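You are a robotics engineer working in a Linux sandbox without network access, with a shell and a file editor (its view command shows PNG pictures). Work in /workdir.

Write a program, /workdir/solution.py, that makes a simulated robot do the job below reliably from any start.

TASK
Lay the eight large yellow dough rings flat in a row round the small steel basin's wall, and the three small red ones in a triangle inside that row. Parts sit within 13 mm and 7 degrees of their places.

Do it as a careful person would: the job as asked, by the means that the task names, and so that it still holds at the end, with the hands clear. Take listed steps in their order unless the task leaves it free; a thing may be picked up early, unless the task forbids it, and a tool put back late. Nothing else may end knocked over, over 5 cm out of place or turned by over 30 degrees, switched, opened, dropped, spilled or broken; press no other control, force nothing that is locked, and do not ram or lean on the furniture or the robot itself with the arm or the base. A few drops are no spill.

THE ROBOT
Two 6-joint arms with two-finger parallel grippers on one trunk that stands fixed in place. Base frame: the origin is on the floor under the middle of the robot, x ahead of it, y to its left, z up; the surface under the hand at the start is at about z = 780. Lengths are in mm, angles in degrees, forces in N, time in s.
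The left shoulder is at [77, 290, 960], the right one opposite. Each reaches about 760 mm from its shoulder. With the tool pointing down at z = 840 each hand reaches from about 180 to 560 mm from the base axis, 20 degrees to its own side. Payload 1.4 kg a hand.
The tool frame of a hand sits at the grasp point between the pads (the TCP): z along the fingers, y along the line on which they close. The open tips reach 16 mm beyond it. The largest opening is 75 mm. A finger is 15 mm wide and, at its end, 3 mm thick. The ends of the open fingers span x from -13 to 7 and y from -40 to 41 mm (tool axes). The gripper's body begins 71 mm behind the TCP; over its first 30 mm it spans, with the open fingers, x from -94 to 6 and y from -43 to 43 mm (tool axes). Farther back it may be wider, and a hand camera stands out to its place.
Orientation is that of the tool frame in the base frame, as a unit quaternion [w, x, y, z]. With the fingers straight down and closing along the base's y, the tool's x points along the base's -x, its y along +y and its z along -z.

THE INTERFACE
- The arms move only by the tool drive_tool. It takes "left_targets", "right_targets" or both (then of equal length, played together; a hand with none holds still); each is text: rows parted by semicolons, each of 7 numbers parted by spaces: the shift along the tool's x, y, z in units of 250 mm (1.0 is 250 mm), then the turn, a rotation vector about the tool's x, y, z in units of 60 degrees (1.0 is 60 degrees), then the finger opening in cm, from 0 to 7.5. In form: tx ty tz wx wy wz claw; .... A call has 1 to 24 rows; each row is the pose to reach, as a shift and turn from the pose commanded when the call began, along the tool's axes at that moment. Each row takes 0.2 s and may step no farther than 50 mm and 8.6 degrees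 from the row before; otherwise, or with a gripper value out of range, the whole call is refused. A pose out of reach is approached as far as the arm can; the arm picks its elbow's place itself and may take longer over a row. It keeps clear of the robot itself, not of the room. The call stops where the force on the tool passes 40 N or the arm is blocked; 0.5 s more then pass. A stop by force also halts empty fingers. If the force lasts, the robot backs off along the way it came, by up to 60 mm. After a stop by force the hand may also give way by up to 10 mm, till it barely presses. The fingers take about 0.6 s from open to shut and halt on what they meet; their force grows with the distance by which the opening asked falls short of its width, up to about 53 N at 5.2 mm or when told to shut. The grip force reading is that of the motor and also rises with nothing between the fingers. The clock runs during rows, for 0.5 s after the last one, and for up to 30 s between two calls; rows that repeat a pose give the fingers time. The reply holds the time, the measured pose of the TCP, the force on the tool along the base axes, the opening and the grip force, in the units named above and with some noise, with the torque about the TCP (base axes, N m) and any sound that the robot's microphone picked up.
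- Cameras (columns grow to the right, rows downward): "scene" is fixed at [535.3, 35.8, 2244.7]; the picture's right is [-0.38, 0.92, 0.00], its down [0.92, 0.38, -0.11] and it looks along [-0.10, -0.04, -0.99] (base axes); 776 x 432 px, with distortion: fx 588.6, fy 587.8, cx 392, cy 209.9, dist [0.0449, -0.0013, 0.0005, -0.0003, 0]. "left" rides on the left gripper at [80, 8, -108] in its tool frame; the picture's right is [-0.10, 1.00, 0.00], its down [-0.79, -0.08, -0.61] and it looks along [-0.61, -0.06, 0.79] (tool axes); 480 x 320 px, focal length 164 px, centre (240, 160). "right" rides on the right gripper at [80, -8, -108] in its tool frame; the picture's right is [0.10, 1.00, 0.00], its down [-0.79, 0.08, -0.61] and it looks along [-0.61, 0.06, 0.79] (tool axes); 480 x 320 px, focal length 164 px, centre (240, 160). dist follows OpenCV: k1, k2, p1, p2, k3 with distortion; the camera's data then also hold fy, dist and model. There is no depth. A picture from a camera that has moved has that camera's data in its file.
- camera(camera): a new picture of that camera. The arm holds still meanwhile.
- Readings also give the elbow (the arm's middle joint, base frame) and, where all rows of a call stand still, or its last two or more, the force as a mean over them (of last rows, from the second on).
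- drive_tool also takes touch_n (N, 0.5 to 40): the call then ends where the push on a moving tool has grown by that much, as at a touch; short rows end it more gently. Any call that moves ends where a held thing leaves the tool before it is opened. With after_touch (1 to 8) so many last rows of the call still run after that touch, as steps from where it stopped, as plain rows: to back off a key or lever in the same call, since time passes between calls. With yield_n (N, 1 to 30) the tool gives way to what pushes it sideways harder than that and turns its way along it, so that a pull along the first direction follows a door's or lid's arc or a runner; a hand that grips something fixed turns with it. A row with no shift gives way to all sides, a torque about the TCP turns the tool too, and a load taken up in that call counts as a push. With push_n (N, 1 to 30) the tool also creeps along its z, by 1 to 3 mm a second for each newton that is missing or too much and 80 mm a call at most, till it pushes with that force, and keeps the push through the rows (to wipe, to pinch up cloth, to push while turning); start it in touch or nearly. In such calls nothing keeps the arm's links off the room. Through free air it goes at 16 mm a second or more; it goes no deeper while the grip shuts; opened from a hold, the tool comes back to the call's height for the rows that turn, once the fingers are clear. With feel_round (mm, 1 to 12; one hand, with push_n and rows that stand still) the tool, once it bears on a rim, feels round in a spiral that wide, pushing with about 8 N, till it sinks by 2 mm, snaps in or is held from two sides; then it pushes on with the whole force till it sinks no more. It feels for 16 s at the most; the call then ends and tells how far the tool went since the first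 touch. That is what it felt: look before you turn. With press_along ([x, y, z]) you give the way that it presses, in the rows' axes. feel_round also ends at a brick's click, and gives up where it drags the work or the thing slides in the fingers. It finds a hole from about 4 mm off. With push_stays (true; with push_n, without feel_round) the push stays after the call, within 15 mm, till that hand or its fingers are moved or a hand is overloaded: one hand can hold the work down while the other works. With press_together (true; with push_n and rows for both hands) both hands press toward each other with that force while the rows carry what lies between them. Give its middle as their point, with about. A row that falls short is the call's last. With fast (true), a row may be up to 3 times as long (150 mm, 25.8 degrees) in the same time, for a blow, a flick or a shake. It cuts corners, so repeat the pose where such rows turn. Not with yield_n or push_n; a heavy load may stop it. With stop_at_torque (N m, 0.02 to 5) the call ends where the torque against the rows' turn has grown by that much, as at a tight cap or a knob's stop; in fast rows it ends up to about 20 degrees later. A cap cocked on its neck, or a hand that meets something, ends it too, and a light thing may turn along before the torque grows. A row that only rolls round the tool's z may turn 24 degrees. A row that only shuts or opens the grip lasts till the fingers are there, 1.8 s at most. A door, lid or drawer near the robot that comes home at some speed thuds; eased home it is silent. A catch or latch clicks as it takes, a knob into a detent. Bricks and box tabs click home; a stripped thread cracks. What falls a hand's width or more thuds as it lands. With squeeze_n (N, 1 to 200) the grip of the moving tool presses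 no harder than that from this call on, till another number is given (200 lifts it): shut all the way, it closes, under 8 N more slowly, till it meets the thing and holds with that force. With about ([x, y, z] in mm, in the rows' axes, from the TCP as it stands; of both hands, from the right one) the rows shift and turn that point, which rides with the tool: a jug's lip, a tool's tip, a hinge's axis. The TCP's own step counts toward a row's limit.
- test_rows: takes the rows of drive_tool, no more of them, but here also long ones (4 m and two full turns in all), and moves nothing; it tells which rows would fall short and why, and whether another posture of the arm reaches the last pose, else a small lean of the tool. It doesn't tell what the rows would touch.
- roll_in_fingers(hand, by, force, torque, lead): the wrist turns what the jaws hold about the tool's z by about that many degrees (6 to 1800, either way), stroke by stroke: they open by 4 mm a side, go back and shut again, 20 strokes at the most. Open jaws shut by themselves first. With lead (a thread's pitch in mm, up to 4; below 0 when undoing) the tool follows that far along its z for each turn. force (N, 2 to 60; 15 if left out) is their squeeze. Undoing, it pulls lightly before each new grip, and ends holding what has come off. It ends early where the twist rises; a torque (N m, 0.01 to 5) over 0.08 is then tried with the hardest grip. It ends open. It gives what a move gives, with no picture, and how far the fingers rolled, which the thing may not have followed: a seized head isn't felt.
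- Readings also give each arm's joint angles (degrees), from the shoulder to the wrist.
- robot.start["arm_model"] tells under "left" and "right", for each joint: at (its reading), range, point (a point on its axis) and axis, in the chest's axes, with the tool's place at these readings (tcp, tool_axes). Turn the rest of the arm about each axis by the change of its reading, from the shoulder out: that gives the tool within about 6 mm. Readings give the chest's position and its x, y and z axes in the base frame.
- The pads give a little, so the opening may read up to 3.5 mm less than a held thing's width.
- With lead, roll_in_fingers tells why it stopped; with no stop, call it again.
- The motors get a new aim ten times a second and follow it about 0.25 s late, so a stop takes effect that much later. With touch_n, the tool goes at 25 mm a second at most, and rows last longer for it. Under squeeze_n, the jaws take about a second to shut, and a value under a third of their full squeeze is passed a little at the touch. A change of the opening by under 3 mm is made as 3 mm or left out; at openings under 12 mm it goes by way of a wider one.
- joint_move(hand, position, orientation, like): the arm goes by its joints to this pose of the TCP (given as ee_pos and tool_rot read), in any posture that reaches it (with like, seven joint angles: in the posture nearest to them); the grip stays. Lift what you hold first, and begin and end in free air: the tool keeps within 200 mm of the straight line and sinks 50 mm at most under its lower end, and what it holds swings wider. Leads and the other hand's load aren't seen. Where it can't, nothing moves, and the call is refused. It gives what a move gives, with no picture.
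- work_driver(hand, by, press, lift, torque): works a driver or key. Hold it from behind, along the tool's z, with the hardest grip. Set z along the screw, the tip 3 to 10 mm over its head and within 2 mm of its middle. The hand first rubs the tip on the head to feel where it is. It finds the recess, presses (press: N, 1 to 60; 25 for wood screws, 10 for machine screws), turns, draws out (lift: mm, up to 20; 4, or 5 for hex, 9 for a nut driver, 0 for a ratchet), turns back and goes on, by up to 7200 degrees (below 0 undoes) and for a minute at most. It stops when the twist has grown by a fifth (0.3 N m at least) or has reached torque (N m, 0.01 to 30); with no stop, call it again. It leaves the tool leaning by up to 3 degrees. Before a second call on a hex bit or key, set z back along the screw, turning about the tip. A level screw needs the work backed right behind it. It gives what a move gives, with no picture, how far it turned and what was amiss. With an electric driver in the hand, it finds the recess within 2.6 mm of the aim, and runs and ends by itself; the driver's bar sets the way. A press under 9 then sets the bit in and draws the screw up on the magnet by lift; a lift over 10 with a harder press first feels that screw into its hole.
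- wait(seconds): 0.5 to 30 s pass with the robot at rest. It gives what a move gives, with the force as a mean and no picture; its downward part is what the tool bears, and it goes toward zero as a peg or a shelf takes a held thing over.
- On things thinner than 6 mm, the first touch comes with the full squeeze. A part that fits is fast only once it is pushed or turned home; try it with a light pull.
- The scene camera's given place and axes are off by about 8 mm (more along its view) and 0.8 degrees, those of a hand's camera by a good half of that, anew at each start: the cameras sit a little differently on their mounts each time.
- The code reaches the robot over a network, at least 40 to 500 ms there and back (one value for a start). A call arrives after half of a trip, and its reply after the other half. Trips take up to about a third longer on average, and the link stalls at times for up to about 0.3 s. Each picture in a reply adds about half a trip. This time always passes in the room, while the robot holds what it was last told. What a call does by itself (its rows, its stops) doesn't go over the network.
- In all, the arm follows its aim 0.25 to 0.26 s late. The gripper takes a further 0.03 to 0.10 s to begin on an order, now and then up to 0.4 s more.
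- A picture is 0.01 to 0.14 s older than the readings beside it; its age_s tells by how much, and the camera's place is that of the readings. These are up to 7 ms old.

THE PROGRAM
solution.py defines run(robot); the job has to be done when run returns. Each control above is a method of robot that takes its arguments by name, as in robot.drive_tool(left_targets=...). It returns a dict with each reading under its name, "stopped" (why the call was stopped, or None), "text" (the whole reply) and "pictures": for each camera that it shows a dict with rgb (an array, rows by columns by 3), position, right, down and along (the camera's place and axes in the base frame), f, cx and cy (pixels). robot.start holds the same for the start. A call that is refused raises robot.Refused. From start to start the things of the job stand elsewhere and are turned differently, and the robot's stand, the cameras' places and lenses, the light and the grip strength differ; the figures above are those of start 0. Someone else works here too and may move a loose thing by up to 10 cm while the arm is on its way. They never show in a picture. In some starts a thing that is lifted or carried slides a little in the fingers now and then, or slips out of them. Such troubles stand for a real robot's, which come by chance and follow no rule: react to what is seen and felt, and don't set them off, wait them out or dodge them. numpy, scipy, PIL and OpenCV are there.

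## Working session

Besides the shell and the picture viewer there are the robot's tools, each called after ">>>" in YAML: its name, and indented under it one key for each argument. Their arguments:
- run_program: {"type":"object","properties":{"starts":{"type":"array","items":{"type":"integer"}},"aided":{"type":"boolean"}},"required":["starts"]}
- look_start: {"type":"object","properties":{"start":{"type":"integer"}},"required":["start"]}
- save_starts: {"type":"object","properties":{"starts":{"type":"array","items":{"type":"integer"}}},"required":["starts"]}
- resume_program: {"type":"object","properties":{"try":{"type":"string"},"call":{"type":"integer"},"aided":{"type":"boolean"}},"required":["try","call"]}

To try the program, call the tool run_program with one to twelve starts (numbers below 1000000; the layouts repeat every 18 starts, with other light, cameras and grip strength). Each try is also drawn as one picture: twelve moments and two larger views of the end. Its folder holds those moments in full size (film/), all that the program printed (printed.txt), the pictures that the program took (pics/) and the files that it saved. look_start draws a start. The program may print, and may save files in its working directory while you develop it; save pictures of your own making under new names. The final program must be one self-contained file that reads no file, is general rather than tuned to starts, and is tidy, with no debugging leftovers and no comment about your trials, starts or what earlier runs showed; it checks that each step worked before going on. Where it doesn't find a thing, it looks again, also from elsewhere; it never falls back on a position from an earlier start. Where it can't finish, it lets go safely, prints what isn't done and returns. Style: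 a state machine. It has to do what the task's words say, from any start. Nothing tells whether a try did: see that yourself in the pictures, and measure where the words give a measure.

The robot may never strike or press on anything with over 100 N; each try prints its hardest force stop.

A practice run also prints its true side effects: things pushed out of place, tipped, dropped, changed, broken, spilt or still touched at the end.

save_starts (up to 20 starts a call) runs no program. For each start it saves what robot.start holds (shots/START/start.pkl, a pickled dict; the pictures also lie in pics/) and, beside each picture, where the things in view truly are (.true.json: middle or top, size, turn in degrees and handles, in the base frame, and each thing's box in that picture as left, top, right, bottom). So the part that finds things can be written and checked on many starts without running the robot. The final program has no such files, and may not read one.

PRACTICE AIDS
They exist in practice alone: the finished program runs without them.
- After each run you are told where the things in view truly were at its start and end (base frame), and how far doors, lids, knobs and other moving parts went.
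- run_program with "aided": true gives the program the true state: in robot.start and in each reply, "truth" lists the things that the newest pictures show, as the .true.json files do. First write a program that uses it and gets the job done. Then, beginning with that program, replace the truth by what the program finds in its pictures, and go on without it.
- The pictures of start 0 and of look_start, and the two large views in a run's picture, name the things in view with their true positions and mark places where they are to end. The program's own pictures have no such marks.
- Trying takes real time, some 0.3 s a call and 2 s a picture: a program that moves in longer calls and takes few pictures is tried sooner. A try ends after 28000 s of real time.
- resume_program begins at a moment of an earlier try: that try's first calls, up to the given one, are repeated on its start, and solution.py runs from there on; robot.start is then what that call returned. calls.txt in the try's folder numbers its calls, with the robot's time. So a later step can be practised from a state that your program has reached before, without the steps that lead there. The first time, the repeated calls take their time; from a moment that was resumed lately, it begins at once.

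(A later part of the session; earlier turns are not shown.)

```bash
cat /workdir/runs/034_start0/out.txt
```

```text
1 53.4 34.5 w0 52.9 n 1 2.0 1.40:33.8/0.1 2.50:33.8/0.0 3.60:33.8/0.0
1 53.4 34.5 w0 52.9 n 2 2.0 1.00:40.3/0.0 2.10:33.8/0.1 3.20:33.8/0.0
1 53.4 34.5 w0 52.9 n 3 2.0 2.20:33.8/0.0 3.30:33.8/0.0 4.30:33.8/0.1
1 53.4 34.5 w0 52.9 n 4 2.0 2.40:33.8/0.1 3.50:33.8/0.0 4.60:33.8/0.0
1 53.4 34.5 w0 52.9 n 5 2.0 2.60:33.8/0.1 3.60:33.8/0.0 4.70:33.8/0.1
1 53.4 34.5 w0 52.9 n 6 2.0 3.00:34.2/0.0 4.10:34.2/0.0 5.20:34.2/0.2
1 53.4 34.5 w0 53.3 n 8 2.0 3.20:34.2/0.1 4.30:34.2/0.1 5.30:34.2/0.0
1 53.4 34.5 w0 53.3 n 1 0 1.80:34.2/0.1 2.90:34.2/0.1 4.00:34.2/0.0
1 53.4 34.5 w0 53.3 n 2 0 2.00:34.2/0.1 3.00:34.2/0.1 4.10:34.2/0.0
1 69.4 46.5 w0 69.1 n 1 2.0 1.30:53.3/0.1 2.40:47.2/0.0 3.50:47.2/0.1
1 69.4 46.5 w0 69.1 n 2 2.0 1.00:56.5/0.0 2.10:47.2/0.0 3.20:47.2/0.1
1 69.4 46.5 w0 69.1 n 3 2.0 2.40:47.2/0.0 3.50:47.2/0.1 4.50:47.2/0.1
1 69.4 46.5 w0 69.1 n 4 2.0 2.60:47.2/0.1 3.70:47.2/0.1 4.80:47.2/0.1
1 69.4 46.5 w0 69.1 n 5 2.0 2.80:45.0/0.0 3.80:45.0/0.0 4.90:45.0/0.0
1 69.4 46.5 w0 69.1 n 6 2.0 3.00:47.2/0.1 4.10:47.2/0.2 5.20:47.2/0.1
1 69.4 46.5 w0 69.1 n 8 2.0 3.40:47.2/0.1 4.40:47.2/0.1 5.50:47.2/0.0
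1 69.4 46.5 w0 69.1 n 1 0 2.00:47.2/0.1 3.10:47.2/0.0 4.10:47.2/0.0
1 69.4 46.5 w0 69.1 n 2 0 2.20:47.2/0.1 3.30:47.2/0.0 4.40:47.2/0.1
1 41 34.5 w0 41.0 n 1 2.0 1.30:34.2/0.0 2.40:34.2/0.0 3.50:34.2/0.0
1 41 34.5 w0 41.0 n 2 2.0 1.00:34.2/0.0 2.10:34.2/0.1 3.20:34.2/0.0
1 41 34.5 w0 41.0 n 3 2.0 1.40:34.2/0.1 2.40:34.2/0.1 3.50:34.2/0.1
1 41 34.5 w0 41.0 n 4 2.0 1.60:35.3/0.1 2.70:35.3/0.0 3.80:35.3/0.1
1 41 34.5 w0 41.0 n 5 2.0 1.80:34.2/0.1 2.80:34.2/0.1 3.90:34.2/0.0
1 41 34.5 w0 41.0 n 6 2.0 2.00:34.2/0.0 3.10:34.2/0.1 4.20:34.2/0.0
1 41 34.5 w0 41.0 n 8 2.0 2.40:34.2/0.0 3.50:34.2/0.0 4.50:34.2/0.1
1 41 34.5 w0 41.0 n 1 0 1.00:34.2/0.0 2.10:34.2/0.1 3.20:34.2/0.1
1 41 34.5 w0 41.0 n 2 0 1.20:34.2/0.0 2.30:34.2/0.0 3.30:34.2/0.1
3 53.4 34.5 w0 53.3 n 1 2.0 0.90:43.2/0.0 2.00:34.2/0.1 3.00:34.2/0.0
3 53.4 34.5 w0 53.3 n 2 2.0 1.00:40.3/0.1 2.00:34.2/0.0 3.10:34.2/0.0
3 53.4 34.5 w0 53.3 n 3 2.0 2.20:34.2/0.1 3.30:34.2/0.0 4.40:34.2/0.1
3 53.4 34.5 w0 53.3 n 4 2.0 2.30:34.2/0.1 3.40:34.2/0.0 4.50:34.2/0.1
3 53.4 34.5 w0 53.3 n 5 2.0 2.60:34.2/0.1 3.70:34.2/0.1 4.80:34.2/0.1
3 53.4 34.5 w0 53.3 n 6 2.0 2.70:34.2/0.0 3.80:34.2/0.0 4.90:34.2/0.0
3 53.4 34.5 w0 53.3 n 8 2.0 3.20:34.2/0.1 4.30:34.2/0.1 5.30:34.2/0.1
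3 53.4 34.5 w0 53.3 n 1 0 1.80:34.2/0.0 2.90:34.2/0.0 4.00:34.2/0.0
3 53.4 34.5 w0 53.3 n 2 0 2.20:34.2/0.1 3.30:34.2/0.0 4.30:34.2/0.1
3 69.4 46.5 w0 69.1 n 1 2.0 1.30:53.3/0.2 2.40:47.2/0.0 3.50:47.2/0.1
3 69.4 46.5 w0 69.1 n 2 2.0 1.00:56.2/0.2 2.10:47.2/0.0 3.20:47.2/0.1
3 69.4 46.5 w0 69.1 n 3 2.0 2.60:45.0/0.1 3.60:45.0/0.1 4.70:45.0/0.0
3 69.4 46.5 w0 69.1 n 4 2.0 2.60:47.2/0.0 3.70:47.2/0.0 4.80:47.2/0.1
3 69.4 46.5 w0 69.1 n 5 2.0 2.70:47.2/0.0 3.80:47.2/0.0 4.90:47.2/0.0
3 69.4 46.5 w0 69.1 n 6 2.0 3.00:47.2/0.1 4.10:47.2/0.0 5.20:47.2/0.1
3 69.4 46.5 w0 69.1 n 8 2.0 3.40:47.2/0.0 4.50:47.2/0.1 5.60:47.2/0.0
3 69.4 46.5 w0 69.1 n 1 0 2.10:47.2/0.1 3.10:47.2/0.0 4.20:47.2/0.1
3 69.4 46.5 w0 69.1 n 2 0 2.20:47.2/0.1 3.30:47.2/0.1 4.40:47.2/0.0
3 41 34.5 w0 41.0 n 1 2.0 1.30:34.2/0.1 2.40:34.2/0.0 3.40:34.2/0.1
3 41 34.5 w0 41.0 n 2 2.0 1.00:34.2/0.1 2.10:34.2/0.0 3.20:34.2/0.1
3 41 34.5 w0 41.0 n 3 2.0 1.20:34.2/0.0 2.30:34.2/0.1 3.30:34.2/0.1
3 41 34.5 w0 41.0 n 4 2.0 1.40:34.2/0.0 2.50:34.2/0.0 3.60:34.2/0.1
3 41 34.5 w0 41.0 n 5 2.0 1.80:34.2/0.1 2.90:34.2/0.2 4.00:34.2/0.1
3 41 34.5 w0 41.0 n 6 2.0 2.00:34.2/0.0 3.10:34.2/0.0 4.10:34.2/0.1
3 41 34.5 w0 41.0 n 8 2.0 2.20:34.2/0.2 3.30:34.2/0.0 4.40:34.2/0.0
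3 41 34.5 w0 41.0 n 1 0 0.80:34.2/0.0 1.90:34.2/0.0 3.00:34.2/0.0
3 41 34.5 w0 41.0 n 2 0 1.20:34.2/0.0 2.30:34.2/0.1 3.40:34.2/0.1
7 53.4 34.5 w0 53.3 n 1 2.0 1.40:34.2/0.1 2.50:34.2/0.1 3.50:34.2/0.0
7 53.4 34.5 w0 53.3 n 2 2.0 1.00:40.3/0.0 2.10:34.2/0.0 3.20:34.2/0.1
7 53.4 34.5 w0 53.3 n 3 2.0 2.00:35.3/0.1 3.10:35.3/0.1 4.20:35.3/0.0
7 53.4 34.5 w0 53.3 n 4 2.0 2.40:34.2/0.1 3.50:34.2/0.2 4.60:34.2/0.1
7 53.4 34.5 w0 53.3 n 5 2.0 2.40:35.6/0.0 3.50:35.6/0.1 4.60:35.6/0.1
7 53.4 34.5 w0 53.6 n 6 2.0 2.70:34.6/0.1 3.80:34.6/0.0 4.90:34.6/0.0
7 53.4 34.5 w0 53.6 n 8 2.0 3.20:34.6/0.1 4.30:34.6/0.1 5.40:34.6/0.1
7 53.4 34.5 w0 53.6 n 1 0 1.70:34.6/0.1 2.80:34.6/0.0 3.90:34.6/0.0
7 53.4 34.5 w0 53.6 n 2 0 2.00:34.6/0.0 3.10:34.6/0.1 4.20:34.6/0.1
7 69.4 46.5 w0 69.5 n 1 2.0 1.50:50.4/0.0 2.60:47.5/0.1 3.70:47.5/0.0
7 69.4 46.5 w0 69.5 n 2 2.0 1.10:56.5/0.2 2.20:47.5/0.1 3.20:47.5/0.0
7 69.4 46.5 w0 69.5 n 3 2.0 2.80:47.5/0.0 3.90:47.5/0.0 5.00:47.5/0.1
7 69.4 46.5 w0 69.5 n 4 2.0 2.80:47.5/0.0 3.90:47.5/0.0 5.00:47.5/0.1
7 69.4 46.5 w0 69.5 n 5 2.0 3.00:47.5/0.1 4.00:47.5/0.0 5.10:47.5/0.1
7 69.4 46.5 w0 69.5 n 6 2.0 3.20:47.5/0.1 4.30:47.5/0.0 5.40:47.5/0.0
7 69.4 46.5 w0 69.5 n 8 2.0 3.60:47.5/0.0 4.60:47.5/0.2 5.80:47.5/0.0
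7 69.4 46.5 w0 69.5 n 1 0 2.20:47.5/0.1 3.30:47.5/0.0 4.40:47.5/0.1
7 69.4 46.5 w0 69.5 n 2 0 2.40:47.5/0.0 3.40:47.5/0.0 4.50:47.5/0.1
7 41 34.5 w0 41.4 n 1 2.0 1.30:34.6/0.2 2.40:34.6/0.2 3.50:34.6/0.1
7 41 34.5 w0 41.4 n 2 2.0 1.00:35.6/0.1 2.10:35.6/0.0 3.20:35.6/0.1
7 41 34.5 w0 40.3 n 3 2.0 1.50:34.6/0.1 2.60:34.6/0.0 3.70:34.6/0.1
7 41 34.5 w0 40.7 n 4 2.0 1.60:35.3/0.0 2.60:35.3/0.0 3.70:35.3/0.0
7 41 34.5 w0 41.0 n 5 2.0 1.80:34.2/0.1 2.90:34.2/0.0 4.00:34.2/0.0
7 41 34.5 w0 41.0 n 6 2.0 1.90:34.2/0.0 3.00:34.2/0.0 4.10:34.2/0.1
7 41 34.5 w0 41.0 n 8 2.0 2.60:34.2/0.1 3.70:34.2/0.0 4.70:34.2/0.1
7 41 34.5 w0 41.0 n 1 0 1.00:34.2/0.1 2.10:34.2/0.0 3.20:34.2/0.1
7 41 34.5 w0 41.0 n 2 0 1.20:34.2/0.1 2.20:34.2/0.0 3.30:34.2/0.0
```

```bash
cd /workdir/runs && grep -n "" 033_start11/dbg.txt | awk -F: '$1>=200 && $1<=400' | grep -v "held \|  rim\|target\|near\|STOPPED" | cut -c1-210
```

```text
200:    stroke 47.8 / 2.5
202:== CARRY t=394 call=195
203:  drop wrist [-18.4  20.   46.1] closing vs radial 45 back vs inward 45 ring tilt 10 clear wall 6.4 rings 17.0
207:== LAY t=399 call=197
208:  low 26 miss [-1.8  1.7 -3.4]
213:  low 13 miss [-0.8  0.7 -1.6]
219:  laid [-2.6  1.8  2.3] bend 19
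220:== INSPECT t=410 call=204
221:  inspect yellow n 1 d [ 0.1  7.  -1.5] tilt 1.6 q 0.72 gap 5.7 true d [-3.4  1.4  0. ] (tool [ 3.1  1.4 -1.5]) tilt 0.0
222:== SURVEY t=410 call=205
223:  table [482.  -69.7] 11 placed 6 phase {'yellow': 0, 'red': 0} basin err [0.7 0.8] TRUE r76.5/a-42/z789.0/t0 r76.3/a95/z789.0/t0 r72.3/a-139/z789.0/t0 r72.1/a2/z789.0/t0 r75.2/a49/z789.0/t0 r77.0/a-91/z789
224:   in basin r76.3/a-91 r74.7/a50 r72.8/a-140 r76.8/a96 r71.7/a3 r75.6/a-42
225:== DECIDE t=418 call=208
226:  transfer left yellow [505. 139. 797.] tilt 0 -> [429.  -16.7 789. ]  cost 0.7 slant -10 wrist [-11.7   0.1  -6.5] tries 0
227:== APPROACH t=418 call=208
228:  hover d [-0.8  0.6 -0.6] tilt 3 dir 19 q 0.96 guess tilt 0 dir 0 true d [ 0.3 -0.7  0. ] tilt 0
229:== GRASP t=430 call=212
230:  low 26 miss [ 3.5 -2.   3.5] d [ 0.7 -0.1 -0.4] tilt 2 dir 11 q 0.91 guess tilt 0 dir 0 true d [ 0.3 -0.7  0. ] tilt 0
231:  low 13 miss [-0.4  0.5 -1.9] d [ 0.1 -0.2 -0.3] tilt 3 dir 13 q 0.93 guess tilt 0 dir 0 true d [ 0.3 -0.7  0. ] tilt 0
233:  down [-0.6  0.3 -2.2] bend 46
234:    stroke 47.2 / 2.6
236:== CARRY t=445 call=220
237:  drop wrist [-10.7   5.5  25. ] closing vs radial -57 back vs inward 33 ring tilt 0 clear wall 6.7 rings 5.7
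242:== LAY t=448 call=222
243:  low 26 miss [-0.5 -0.6  1. ]
248:  low 13 miss [ 0.1 -0.4 -0.2]
253:  laid [ 0.3 -0.7  3.6] bend 43
254:== INSPECT t=461 call=229
255:  inspect yellow n 1 d [-1.4 -0.   0.8] tilt 68.0 q 0.81 gap -0.2 true d [ 0.4 -1.4  0. ] (tool [-0.7 -1.3  0.1]) tilt 0.0
256:  inspect yellow n 1 d [-1.4 -0.   0.8] tilt 68.0 q 0.81 gap -0.2 true d [ 0.4 -1.4  0. ] (tool [-0.7 -1.3  0.1]) tilt 0.0
257:  inspect yellow n 2 d [-1.2  0.1  0. ] tilt 92.9 q 0.50 gap -0.1 true d [ 0.4 -1.4  0. ] (tool [-0.7 -1.3  0.1]) tilt 0.0
258:== SURVEY t=476 call=235
259:  table [482.  -69.7] 11 placed 6 phase {'yellow': 0, 'red': 0} basin err [0.7 0.8] TRUE r76.5/a-42/z789.0/t0 r76.3/a95/z789.0/t0 r72.3/a-139/z789.0/t0 r72.1/a2/z789.0/t0 r75.2/a49/z789.0/t0 r77.0/a-91/z789
260:   in basin r76.3/a-91 r72.8/a-140 r74.7/a50 r75.0/a138F r71.7/a3 r76.8/a95 r75.8/a-42
261:== DECIDE t=483 call=238
262:  transfer left yellow [426.4 -19.4 789. ] tilt 0 -> [429.  -16.7 789. ]  cost 2.0 slant -10 wrist [-11.    4.6  19.7] tries 1
263:== APPROACH t=483 call=238
264:  hover d [ 0.8  0.9 -0.3] tilt 4 dir -2 q 0.65 guess tilt 0 dir 0 true d [ 0.  -1.2  0. ] tilt 0
265:== GRASP t=497 call=242
266:  low 26 miss [ 1.7  2.3 -0.1] d [-0.9 -0.4 -0.3] tilt 3 dir -1 q 0.61 guess tilt 0 dir 0 true d [ 0.  -1.2  0. ] tilt 0
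267:  low 13 miss [-0.5  0.6 -0.6] NONE guess tilt 0 dir 0 true d [ 0.  -1.2  0. ] tilt 0
268:== SURVEY t=505 call=248
269:  table [482.  -69.7] 11 placed 6 phase {'yellow': 0, 'red': 0} basin err [0.7 0.8] TRUE r76.5/a-42/z789.0/t0 r76.3/a95/z789.0/t0 r72.3/a-139/z789.0/t0 r72.1/a2/z789.0/t0 r75.2/a49/z789.0/t0 r77.0/a-91/z789
270:   in basin r76.3/a-91 r74.7/a50 r72.8/a-140 r75.0/a138F r71.7/a3 r75.6/a-42 r76.8/a96
271:== DECIDE t=511 call=251
272:  transfer left yellow [426.4 -19.4 789. ] tilt 0 -> [429.  -16.7 789. ]  cost 2.0 slant -10 wrist [-11.    4.6  19.6] tries 2
273:== APPROACH t=511 call=251
274:  hover d [-2.5  1.6  0.8] tilt 68 dir 160 q 0.79 guess tilt 0 dir 0 true d [-0.  -1.2  0. ] tilt 0
275:== GRASP t=524 call=255
276:  low 26 miss [1.1 0.5 0. ] d [ 2.4 -1.3 -0.8] tilt 4 dir 24 q 0.60 guess tilt 0 dir 0 true d [-0.  -1.2  0. ] tilt 0
277:  low 13 miss [ 0.7 -0.6 -0.6] NONE guess tilt 0 dir 0 true d [-0.  -1.2  0. ] tilt 0
278:== SURVEY t=533 call=261
279:  table [482.  -69.7] 11 placed 6 phase {'yellow': 0, 'red': 0} basin err [0.7 0.8] TRUE r76.5/a-42/z789.0/t0 r76.3/a95/z789.0/t0 r72.3/a-139/z789.0/t0 r72.1/a2/z789.0/t0 r75.2/a49/z789.0/t0 r77.0/a-91/z789
280:   in basin r76.3/a-91 r72.8/a-140 r74.7/a50 r75.1/a138F r71.7/a3 r76.8/a95 r75.8/a-42
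281:== DECIDE t=540 call=264
282:  transfer left yellow [426.2 -19.5 789. ] tilt 0 -> [429.  -16.7 789. ]  cost 2.0 slant -10 wrist [-11.    4.6  19.7] tries 3
283:== APPROACH t=540 call=264
284:  hover d [ 0.8  0.6 -0.6] tilt 4 dir -1 q 0.65 guess tilt 0 dir 0 true d [ 0.2 -1.1  0. ] tilt 0
285:== GRASP t=553 call=268
286:  low 26 miss [ 0.9  1.1 -1.8] d [ 0.3 -0.6 -0.1] tilt 3 dir 25 q 0.60 guess tilt 0 dir 0 true d [ 0.2 -1.1  0. ] tilt 0
287:  low 13 miss [-1.2  0.9 -3.1] d [-0.2  0.1 -0.3] tilt 3 dir 8 q 0.59 guess tilt 0 dir 0 true d [ 0.2 -1.1  0. ] tilt 0
289:  down [-0.6  0.5 -3.6] bend 41
291:    stroke 46.0 / 2.6
293:== CARRY t=568 call=276
294:  drop wrist [-10.6   5.5  25. ] closing vs radial -57 back vs inward 33 ring tilt 0 clear wall 5.7 rings 6.2
299:== LAY t=570 call=278
300:  low 26 miss [-0.1  0.7  1.8]
305:  low 13 miss [-0.5 -0.5  2.6]
311:  laid [0.8 0.4 3.3] bend 43
312:== INSPECT t=584 call=285
313:  inspect yellow n 1 d [-0.9  1.3  0.4] tilt 67.2 q 0.79 gap -0.7 true d [0.4 0.6 0. ] (tool [-0.3  0.7  0. ]) tilt 0.0
314:  inspect yellow n 1 d [-0.9  1.3  0.4] tilt 67.2 q 0.79 gap -0.7 true d [0.4 0.6 0. ] (tool [-0.3  0.7  0. ]) tilt 0.0
315:  inspect yellow n 2 d [ 0.7  1.  -1.9] tilt 91.3 q 0.53 gap 0.6 true d [0.4 0.6 0. ] (tool [-0.3  0.7  0. ]) tilt 0.0
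316:== SURVEY t=598 call=291
317:  table [482.  -69.7] 11 placed 6 phase {'yellow': 0, 'red': 0} basin err [0.7 0.8] TRUE r76.5/a-42/z789.0/t0 r76.3/a95/z789.0/t0 r72.3/a-139/z789.0/t0 r72.1/a2/z789.0/t0 r75.2/a49/z789.0/t0 r77.0/a-91/z789
318:   in basin r76.3/a-91 r72.8/a-140 r74.7/a50 r75.7/a137F r71.7/a3 r75.7/a-42 r76.8/a96
319:== DECIDE t=605 call=294
320:  transfer left yellow [426.7 -18.  789. ] tilt 0 -> [429.  -16.7 789. ]  cost 3.0 slant -10 wrist [-11.    4.6  19.5] tries 4
321:== APPROACH t=605 call=294
322:  hover d [ 1.   1.8 -0.3] tilt 7 dir -6 q 0.65 guess tilt 0 dir 0 true d [-0.3 -0.5  0. ] tilt 0
323:== GRASP t=619 call=298
324:  low 26 miss [ 0.3  0.9 -0.1] d [-0.4 -2.2 -0.3] tilt 3 dir 34 q 0.59 guess tilt 0 dir 0 true d [-0.3 -0.5  0. ] tilt 0
325:  low 13 miss [-0.2  1.  -1.3] NONE guess tilt 0 dir 0 true d [-0.3 -0.5  0. ] tilt 0
326:== SURVEY t=627 call=304
327:  table [482.  -69.7] 11 placed 6 phase {'yellow': 0, 'red': 0} basin err [0.7 0.8] TRUE r76.5/a-42/z789.0/t0 r76.3/a95/z789.0/t0 r72.3/a-139/z789.0/t0 r72.1/a2/z789.0/t0 r75.2/a49/z789.0/t0 r77.0/a-91/z789
328:   in basin r76.3/a-91 r74.7/a50 r72.8/a-140 r71.7/a3 r75.7/a137F r76.8/a96 r75.8/a-42
329:== DECIDE t=634 call=307
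330:  transfer left yellow [426.7 -18.  789. ] tilt 0 -> [429.  -16.7 789. ]  cost 3.0 slant -10 wrist [-11.    4.6  19.5] tries 5
331:== APPROACH t=634 call=307
332:  hover d [-1.5  1.1 -0.1] tilt 69 dir 160 q 0.78 guess tilt 0 dir 0 true d [-0.3 -0.5  0. ] tilt 0
333:== GRASP t=647 call=311
334:  low 26 miss [-0.2  1.  -0.6] NONE guess tilt 0 dir 0 true d [-0.3 -0.5  0. ] tilt 0
335:== SURVEY t=653 call=315
336:  table [482.  -69.7] 11 placed 6 phase {'yellow': 0, 'red': 0} basin err [0.7 0.8] TRUE r76.5/a-42/z789.0/t0 r76.3/a95/z789.0/t0 r72.3/a-139/z789.0/t0 r72.1/a2/z789.0/t0 r75.2/a49/z789.0/t0 r77.0/a-91/z789
337:   in basin r76.3/a-91 r72.8/a-140 r74.7/a50 r75.7/a137F r71.7/a3 r75.6/a-42 r76.8/a96
338:== DECIDE t=660 call=318
339:  transfer left yellow [426.7 -18.  789. ] tilt 0 -> [429.  -16.7 789. ]  cost 3.0 slant -10 wrist [-11.    4.6  19.5] tries 6
340:== APPROACH t=660 call=318
341:  hover d [ 0.5  0.3 -0.5] tilt 5 dir -3 q 0.63 guess tilt 0 dir 0 true d [-0.3 -0.5  0. ] tilt 0
342:== GRASP t=674 call=322
343:  low 26 miss [ 1.5  0.8 -0.7] d [ 0.  -0.6 -0.5] tilt 3 dir 26 q 0.61 guess tilt 0 dir 0 true d [-0.3 -0.5  0. ] tilt 0
344:  low 13 miss [-0.3  0.9 -1.6] NONE guess tilt 0 dir 0 true d [-0.3 -0.5  0. ] tilt 0
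345:== SURVEY t=682 call=328
346:  table [482.  -69.7] 11 placed 6 phase {'yellow': 0, 'red': 0} basin err [0.7 0.8] TRUE r76.5/a-42/z789.0/t0 r76.3/a95/z789.0/t0 r72.3/a-139/z789.0/t0 r72.1/a2/z789.0/t0 r75.2/a49/z789.0/t0 r77.0/a-91/z789
347:   in basin r76.3/a-91 r72.8/a-140 r74.7/a50 r71.7/a3 r76.8/a96 r75.8/a137F r75.8/a-42
348:== DECIDE t=688 call=331
349:  transfer right yellow [426.5 -18.1 789. ] tilt 0 -> [429.  -16.7 789. ]  cost 3.0 slant -5 wrist [ -6.7  -3.7 -52.7] tries 7
350:== APPROACH t=688 call=331
351:  hover d [ 0.8 -3.1 -1.2] tilt 4 dir 2 q 0.75 guess tilt 0 dir 0 true d [-0.1 -0.4  0. ] tilt 0
352:== GRASP t=702 call=335
353:  low 26 miss [-0.1 -1.   0.2] d [ 0.1  0.5 -0.9] tilt 3 dir 16 q 0.63 guess tilt 0 dir 0 true d [-0.1 -0.4  0. ] tilt 0
354:  low 13 miss [ 2.6 -0.2 -1.8] d [ 0.8 -0.2 -1.3] tilt 2 dir 49 q 0.59 guess tilt 0 dir 0 true d [-0.1 -0.4  0. ] tilt 0
356:  down [  2.8   0.5 -15.5] bend 44
357:== SURVEY t=713 call=342
358:  table [482.  -69.7] 11 placed 6 phase {'yellow': 0, 'red': 0} basin err [0.7 0.8] TRUE r76.5/a-42/z789.0/t0 r76.3/a95/z789.0/t0 r72.3/a-139/z789.0/t0 r72.1/a2/z789.0/t0 r75.2/a49/z789.0/t0 r77.0/a-91/z789
359:   in basin r76.3/a-91 r72.8/a-140 r74.7/a50 r75.7/a137F r71.7/a3 r76.8/a96 r75.8/a-42
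360:== DECIDE t=719 call=345
361:  transfer left yellow [538.2 396.1 797. ] tilt 0 -> [407.  -69.7 789. ]  cost 4.9 slant -15 wrist [-13.8  -7.9 -36.9] tries 0
362:== APPROACH t=719 call=345
363:  hover d [-1.7  1.5 -1.3] tilt 2 dir -31 q 0.91 guess tilt 0 dir 0 true d [0.1 0.8 0. ] tilt 0
364:== GRASP t=730 call=349
365:  low 26 miss [-1.1 -2.8 -1.7] d [-0.2  0.7  0.2] tilt 1 dir -37 q 0.86 guess tilt 0 dir 0 true d [0.1 0.8 0. ] tilt 0
366:  low 13 miss [ 0.3 -2.2 -2.1] d [ 0.2 -0.2 -0.7] tilt 1 dir -46 q 0.88 guess tilt 0 dir 0 true d [0.1 0.8 0. ] tilt 0
368:  down [-1.9 -1.2 -1.7] bend 46
369:    stroke 47.5 / 1.8
371:== CARRY t=744 call=357
372:  drop wrist [-16.5  -1.2  -9.6] closing vs radial 36 back vs inward 54 ring tilt 0 clear wall 3.2 rings 3.3
377:== LAY t=751 call=360
378:  low 26 miss [-2.2  0.6 -2.2]
383:  low 13 miss [-1.4  0.5 -0.1]
389:  laid [-4.  -3.1 12.1] bend 44
390:== INSPECT t=762 call=367
391:  inspect yellow n 1 d [ 0.2 -1.   1.6] tilt 3.4 q 0.68 gap -1.2 true d [-4.6 -3.8  0. ] (tool [-0.3 -5.9  0.1]) tilt 0.0
392:== SURVEY t=762 call=368
393:  table [477.7 -70.9] 11 placed 6 phase {'yellow': 0, 'red': 0} basin err [0.4 0.6] TRUE r76.6/a-41/z789.0/t0 r76.4/a96/z789.0/t0 r73.0/a-139/z789.0/t0 r72.1/a3/z789.0/t0 r77.0/a180/z789.0/t0 r75.3/a50/z789
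394:   in basin r76.2/a-90 r75.3/a51 r72.2/a4 r76.8/a96 r72.5/a-139 r76.0/a-41 r77.0/a179 r75.6/a138F
395:== DECIDE t=769 call=371
396:  transfer right yellow [469.7   5.5 789. ] tilt 0 -> [477.7   4.1 789. ]  cost 22.7 slant -45 wrist [-46.8  14.5  15.6] tries 1
397:== APPROACH t=769 call=371
398:  hover d [ 3.5  4.4 -2. ] tilt 2 dir -75 q 0.71 guess tilt 0 dir 0 true d [-0.4 -1.   0. ] tilt 0
399:== GRASP t=783 call=375
400:  low 26 miss [-0.7  1.2 -0.5] d [1.8 3.2 0.3] tilt 1 dir -68 q 0.53 guess tilt 0 dir 0 true d [-0.4 -1.   0. ] tilt 0
```

```bash
cd /workdir/runs && for s in 14 0 5; do echo "#### $s"; grep -n -B22 -A12 "== RECOVER" 033_start$s/dbg.txt | grep -v "  rim\|target\|near\|in basin\|as much as" | cut -c1-200 | head -48; done
```

```text
#### 14
200-  hover d [ 1.6 -0.2 -1.2] tilt 4 dir 53 q 0.88 guess tilt 0 dir 0 true d [ 0.6 -0.7  0. ] tilt 0
201-== GRASP t=411 call=205
202-  low 26 miss [0.2 1.1 0. ] d [-0.2  0.6 -0.5] tilt 2 dir 46 q 0.89 guess tilt 0 dir 0 true d [ 0.6 -0.7  0. ] tilt 0
203-  low 13 miss [-0.7  0.5 -0.9] d [ 1.  -0.3 -1.2] tilt 3 dir 57 q 0.87 guess tilt 0 dir 0 true d [ 0.6 -0.7  0. ] tilt 0
205-  down [-1.6  0.8 -1.4] bend 72
206-    stroke 48.0 / 1.9
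207-  STOPPED drive_tool stopped in row 1 (left hand): the held thing left the tool; the commanded pose is now the 
208-    stroke 46.4 / 4.2
209-  held [-1.   0.  12.4] [-15.   0.] -> d [ 3.   0.2 -2.5] [-1.4  2.6] q 0.84 sq 0.6 w 46.8 exp tilt 0 true d [ 2.7 -2.9 -0.3] tilt 0
210-== CARRY t=424 call=214
211-  drop wrist [-12.3  19.6  63.1] closing vs radial 57 back vs inward 33 ring tilt 5 clear wall 8.1 rings 11.4
212-  held [-1.   0.  12.4] [-15.   0.] -> NONE sq 1.0 w 46.8 exp tilt 5 true d [ 4.2 -1.9  0.9] tilt 5
215-== LAY t=430 call=216
216-  low 26 miss [ 0.3 -0.3  0.9]
217-  held [-1.   0.  12.4] [-15.   0.] -> NONE sq 0.7 w 46.8 exp tilt 5 true d [ 1.4 -1.4  1.3] tilt 6
220-  low 13 miss [ 0.5 -0.6  1.9]
221-  held [-1.   0.  12.4] [-15.   0.] -> NONE sq 0.6 w 46.8 exp tilt 5 true d [ 2.2 -1.   2. ] tilt 6
222:== RECOVER t=435 call=220
223-  held [-1.   0.  12.4] [-15.   0.] -> NONE sq 0.6 w 46.8 exp tilt 5 true d [ 2.1 -1.   1.9] tilt 6
224-== SURVEY t=440 call=223
225-  table [461.5 -57.2] 11 placed 6 phase {'yellow': 0, 'red': 0} basin err [0.6 0.7] TRUE r75.0/a44/z789.0/t0 r76.1/a88/z789.0/t0 r73.0/a-2/z789.0/t0 r75.0/a-134/z789.0/t0 r70.7/a-46/z789.0/t0 r76.
227-== DECIDE t=447 call=226
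228-  transfer left yellow [469.1 444.9 797. ] tilt 0 -> [408.5  -4.2 789. ]  cost 0.0 slant 0 wrist [-3.5  1.6 86.6] tries 0
229-== APPROACH t=447 call=226
230-  hover d [-2.6  2.9 -5.6] tilt 27 dir 48 q 0.85 guess tilt 0 dir 0 true d [ 0.1  0.  -3. ] tilt 24
231-  transfer left yellow [469.1 444.9 794.8] tilt 27 -> [408.5  -4.2 789. ]  cost 3.9 slant 25 wrist [   9.8    9.6 -111.5] tries 1
232-  hover d [-1.  -4.  -1.9] tilt 26 dir 48 q 0.76 guess tilt 27 dir 48 true d [ 0.1  0.  -0.8] tilt 24
233-== GRASP t=473 call=234
234-  low 26 miss [0.1 3.1 0.8] d [-0.1  0.3 -0.8] tilt 25 dir 49 q 0.77 guess tilt 26 dir 48 true d [ 0.1  0.  -0.5] tilt 24
#### 0
341-== INSPECT t=626 call=342
342-  inspect yellow n 1 d [ 1.1 -1.8 -0.7] tilt 2.3 q 0.62 gap 1.7 true d [-0.5 -3.   0. ] (tool [-0.4 -3.   0.2]) tilt 0.0
343-== SURVEY t=626 call=343
344-  table [ 547.7 -128.9] 11 placed 7 phase {'yellow': 3, 'red': 0} basin err [0.5 1.2] TRUE r75.8/a-131/z789.0/t0 r73.4/a52/z789.0/t0 r68.1/a3/z789.0/t0 r69.4/a96/z789.0/t0 r74.0/a142/z789.0/t0 r76
346-== DECIDE t=633 call=346
347-  transfer left yellow [344.6 274.3 793.1] tilt 22 -> [380.  76. 797.] RELAY cost 8.2 slant 5 wrist [-16.1  -4.  -13.3] tries 0
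348-== APPROACH t=633 call=346
349-  hover d [ 1.2 -2.5 -0.4] tilt 23 dir 172 q 0.70 guess tilt 22 dir 172 true d [ 0.  -0.2  0.9] tilt 24
350-== GRASP t=643 call=350
351-  low 26 miss [-2.4  0.6 -1. ] d [0.6 1.9 0.5] tilt 21 dir 160 q 0.54 guess tilt 23 dir 172 true d [ 0.  -0.2  0.7] tilt 24
352-  low 13 miss [-1.4  1.3  0.2] d [-1.  0.  1.] tilt 24 dir 180 q 0.50 guess tilt 23 dir 172 true d [ 0.  -0.2  0.7] tilt 24
354-  down [-1.5  1.2 -1.1] bend 39
355-    stroke 48.6 / 2.4
356-    stroke 48.2 / 1.9
357-    stroke 48.2 / 2.3
358-  held [-1.1  0.  11.8] [5.7 0.2] -> d [ 3.4  0.1 -2. ] [-1.7  2.7] q 0.72 sq 1.9 w 48.2 exp tilt 23 true d [ 4.2  0.2 -0.9] tilt 24
359-== CARRY t=657 call=360
360-  drop wrist [ 4.2 -7.5 50.6] closing vs radial -15 back vs inward 75 ring tilt 1 clear wall 95.1 rings 99.0
361-  STOPPED drive_tool stopped in row 11 (left hand): the held thing left the tool; the commanded pose is now the
362-  held [-1.1  0.  11.8] [5.7 0.2] -> NONE sq 0.0 w 47.2 exp tilt 1 true d [-68.7 105.2  44.6] tilt 0
363:== RECOVER t=663 call=363
364-  held [-1.1  0.  11.8] [5.7 0.2] -> NONE sq 0.0 w 47.2 exp tilt 1 true d [-68.7 105.2  44.6] tilt 0
365-== SURVEY t=666 call=366
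366-  table [ 547.7 -128.8] 11 placed 7 phase {'yellow': 3, 'red': 0} basin err [0.5 1.2] TRUE r75.8/a-131/z789.0/t0 r73.4/a52/z789.0/t0 r68.1/a3/z789.0/t0 r69.4/a96/z789.0/t0 r74.0/a142/z789.0/t0 r76
368-== DECIDE t=671 call=369
369-  transfer left yellow [397.9 200.4 797. ] tilt 0 -> [380.  76. 797.] RELAY cost 7.9 slant 0 wrist [ 0.9 -3.7 97.5] tries 0
370-== APPROACH t=671 call=369
371-  hover d [-1.9  3.7 -0.7] tilt 3 dir 40 q 0.91 guess tilt 0 dir 0 true d [-0.7 -0.3  0. ] tilt 0
372-== GRASP t=686 call=373
373-  low 26 miss [-1.4  1.3 -0. ] d [-0.5 -0.7  0.4] tilt 3 dir 47 q 0.88 guess tilt 0 dir 0 true d [-0.7 -0.3  0. ] tilt 0
374-  low 13 miss [ 0.9  0.  -0.6] d [ 0.   0.5 -0.5] tilt 3 dir 30 q 0.88 guess tilt 0 dir 0 true d [-0.7 -0.3  0. ] tilt 0
--
593-  hover d [-4.1 -1.1 -4.2] tilt 7 dir -115 q 0.90 guess tilt 0 dir 0 true d [-0.  -1.5  0. ] tilt 0
594-== GRASP t=1059 call=582
595-  low 26 miss [-0.2  0.   0.3] d [ 0.1 -0.8 -0.9] tilt 5 dir -108 q 0.93 guess tilt 0 dir 0 true d [-0.  -1.5  0. ] tilt 0
596-  low 13 miss [ 1.3 -0.9 -0.1] d [-0.7 -0.6 -1.2] tilt 5 dir -109 q 0.84 guess tilt 0 dir 0 true d [-0.  -1.5  0. ] tilt 0
598-  down [ 1.  -0.7 -4.8] bend 66
599-    stroke 34.6 / 0.0
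600-  held [-1.   0.  11.5] [-5.  0.] -> d [1.4 0.  0.1] [-5.1  0.7] q 0.95 sq 0.5 w 34.6 exp tilt 1 true d [1.7 2.5 0.7] tilt 0
601-== CARRY t=1070 call=590
602-  drop wrist [ -5.5  -6.3 -88.3] closing vs radial 84 back vs inward 6 ring tilt 0 clear wall 63.2 rings 6.6
603-  held [-1.   0.  11.5] [-5.  0.] -> NONE sq 1.0 w 34.6 exp tilt 0 true d [ 2.4 -3.8  3.1] tilt 1
607-== LAY t=1075 call=592
608-  low 26 miss [-0.3 -1.7 -2.5]
609-  held [-1.   0.  11.5] [-5.  0.] -> d [ 0.6 -1.6  0.5] [0.9 3.1] q 0.63 sq 0.7 w 34.6 exp tilt 2 true d [0.1 0.6 0.8] tilt 2
613-  low 13 miss [-0.2 -0.2 -0.8]
614-  held [-1.   0.  11.5] [-5.  0.] -> d [ 2.1 -0.7 -1.7] [-0.2 -0.5] q 0.59 sq 0.3 w 34.6 exp tilt 2 true d [ 0.3 -0.6  1.3] tilt 2
615:== RECOVER t=1080 call=596
#### 5
390-  laid [-1.5  0.5  1.5] bend 48
391-== INSPECT t=750 call=345
392-  inspect red n 1 d [-2.1  0.2  2.2] tilt 4.1 q 0.92 gap 2.6 true d [-1.5 -1.8  0. ] (tool [2.3 0.4 0. ]) tilt 0.0
393-== SURVEY t=750 call=346
394-  table [467.6 -74. ] 11 placed 10 phase {'yellow': 0, 'red': 0} basin err [0.1 1.7] TRUE r76.4/a133/z789.0/t0 r76.0/a91/z789.0/t0 r76.0/a179/z789.0/t0 r76.1/a-2/z789.0/t0 r75.0/a44/z789.0/t0 r71.
396-== DECIDE t=757 call=349
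397-  transfer right red [ 360.4 -522.5  792.8] tilt 35 -> [454.9 -52.  789. ]  cost 1.0 slant -10 wrist [ 14.4  18.9 -80.6] tries 0
398-== APPROACH t=757 call=349
399-  hover d [-5.1  5.6  2.5] tilt 8 dir -166 q 0.77 guess tilt 35 dir -113 true d [0.2 1.8 4.2] tilt 0
400-  transfer right red [ 360.4 -522.5  797. ] tilt 0 -> [454.9 -52.  789. ]  cost 0.0 slant 0 wrist [  -2.8   -0.9 -106.7] tries 1
401-  hover d [ 1.1 -3.  -0.1] tilt 6 dir -120 q 0.69 guess tilt 0 dir 0 true d [0.2 1.8 0. ] tilt 0
402-== GRASP t=771 call=355
403-  low 26 miss [-0.7 -2.1  1. ] d [-0.3 -0.5  0.3] tilt 8 dir -85 q 0.63 guess tilt 0 dir 0 true d [0.2 1.8 0. ] tilt 0
404-  low 13 miss [-0.5  0.7  0.2] d [ 0.2 -0.3 -0. ] tilt 7 dir -84 q 0.66 guess tilt 0 dir 0 true d [0.2 1.8 0. ] tilt 0
405-  down [-0.  -2.   7.2] bend 58
406-  STOPPED drive_tool stopped in row 2 (right hand): the held thing left the tool; the commanded pose is now the
407-    stroke 34.5 / 1.4
408-  held [-1.  0. 11.] [0. 0.] -> d [ 0.1  0.3 -1.5] [ 9.7 -3.2] q 0.76 sq 1.1 w 34.5 exp tilt 0 true d [ 7.1  1.3 -7.8] tilt 0
409-== CARRY t=786 call=363
410-  drop wrist [-1.  -5.9 72.6] closing vs radial 84 back vs inward 174 ring tilt 0 clear wall 27.1 rings 6.8
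411-  held [-1.  0. 11.] [0. 0.] -> d [-0.6  1.1  0.1] [14. -2.] q 0.52 sq 0.6 w 34.5 exp tilt 5 true d [ 6.   0.1 -6.3] tilt 4
412:== RECOVER t=801 call=367
413-  held [-1.  0. 11.] [0. 0.] -> d [-0.6  1.2  0.1] [14.  -2.6] q 0.51 sq 0.6 w 34.5 exp tilt 5 true d [ 6.1  0.1 -6.3] tilt 4
414-== SURVEY t=806 call=370
415-  table [467.6 -74. ] 11 placed 10 phase {'yellow': 0, 'red': 0} basin err [0.1 1.7] TRUE r76.4/a133/z789.0/t0 r76.0/a91/z789.0/t0 r76.0/a179/z789.0/t0 r76.1/a-2/z789.0/t0 r75.0/a44/z789.0/t0 r71.
417-== DECIDE t=813 call=373
418-  transfer right red [458.4 -59.9 789. ] tilt 0 -> [454.9 -51.9 789. ]  cost 1.6 slant -15 wrist [ -1.5 -16.1 -94.1] tries 0
419-== APPROACH t=813 call=373
420-  hover d [ 2.  -4.  -2.3] tilt 2 dir -36 q 0.73 guess tilt 0 dir 0 true d [ 1.1 -0.7  0. ] tilt 0
421-== GRASP t=829 call=378
422-  low 26 miss [-1.1 -0.4 -0. ] d [ 1.3 -0.6 -0.8] tilt 1 dir -135 q 0.67 guess tilt 0 dir 0 true d [ 1.1 -0.7  0. ] tilt 0
423-  low 13 miss [-0.5 -0.2  0.5] d [ 0.9 -0.8 -1.1] tilt 2 dir -30 q 0.55 guess tilt 0 dir 0 true d [ 1.1 -0.7  0. ] tilt 0
--
429-== DECIDE t=850 call=389
430-  transfer right red [458.4 -59.8 789. ] tilt 0 -> [454.8 -52.  789. ]  cost 1.4 slant -15 wrist [ -1.4 -16.1 -94.2] tries 1
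431-== APPROACH t=850 call=389
432-  hover d [ 1.8 -3.  -1.7] tilt 3 dir -89 q 0.69 guess tilt 0 dir 0 true d [ 1.1 -0.7  0. ] tilt 0
433-== GRASP t=866 call=394
434-  low 26 miss [-0.6  0.7  1. ] d [ 1.6 -1.7 -2. ] tilt 3 dir 38 q 0.67 guess tilt 0 dir 0 true d [ 1.1 -0.7  0. ] tilt 0
435-  low 13 miss [0.7 0.1 1. ] d [ 0.7 -0.6 -1. ] tilt 1 dir -54 q 0.57 guess tilt 0 dir 0 true d [ 1.1 -0.7  0. ] tilt 0
437-  down [ 0.7 -0.3 -3.4] bend 54
438-  STOPPED drive_tool stopped in row 2 (right hand): the held thing left the tool; the commanded pose is now the
439-    stroke 32.6 / 5.5
440-  held [-1.   0.  12.4] [-15.   0.] -> d [ 2.   0.1 -1.2] [-0.3  0.8] q 0.76 sq 0.6 w 34.2 exp tilt 0 true d [ 6.6 -0.6  0. ] tilt 0
441-== CARRY t=879 call=402
442-  drop wrist [   0.4  -15.9 -101.4] closing vs radial 84 back vs inward 6 ring tilt 0 clear wall 61.0 rings 10.8
443-  held [-1.   0.  12.4] [-15.   0.] -> d [ 2.  -0.1 -1.4] [-1.5  1.1] q 0.74 sq 1.1 w 34.2 exp tilt 0 true d [ 4.   0.7 -0.1] tilt 0
447-== LAY t=882 call=404
```

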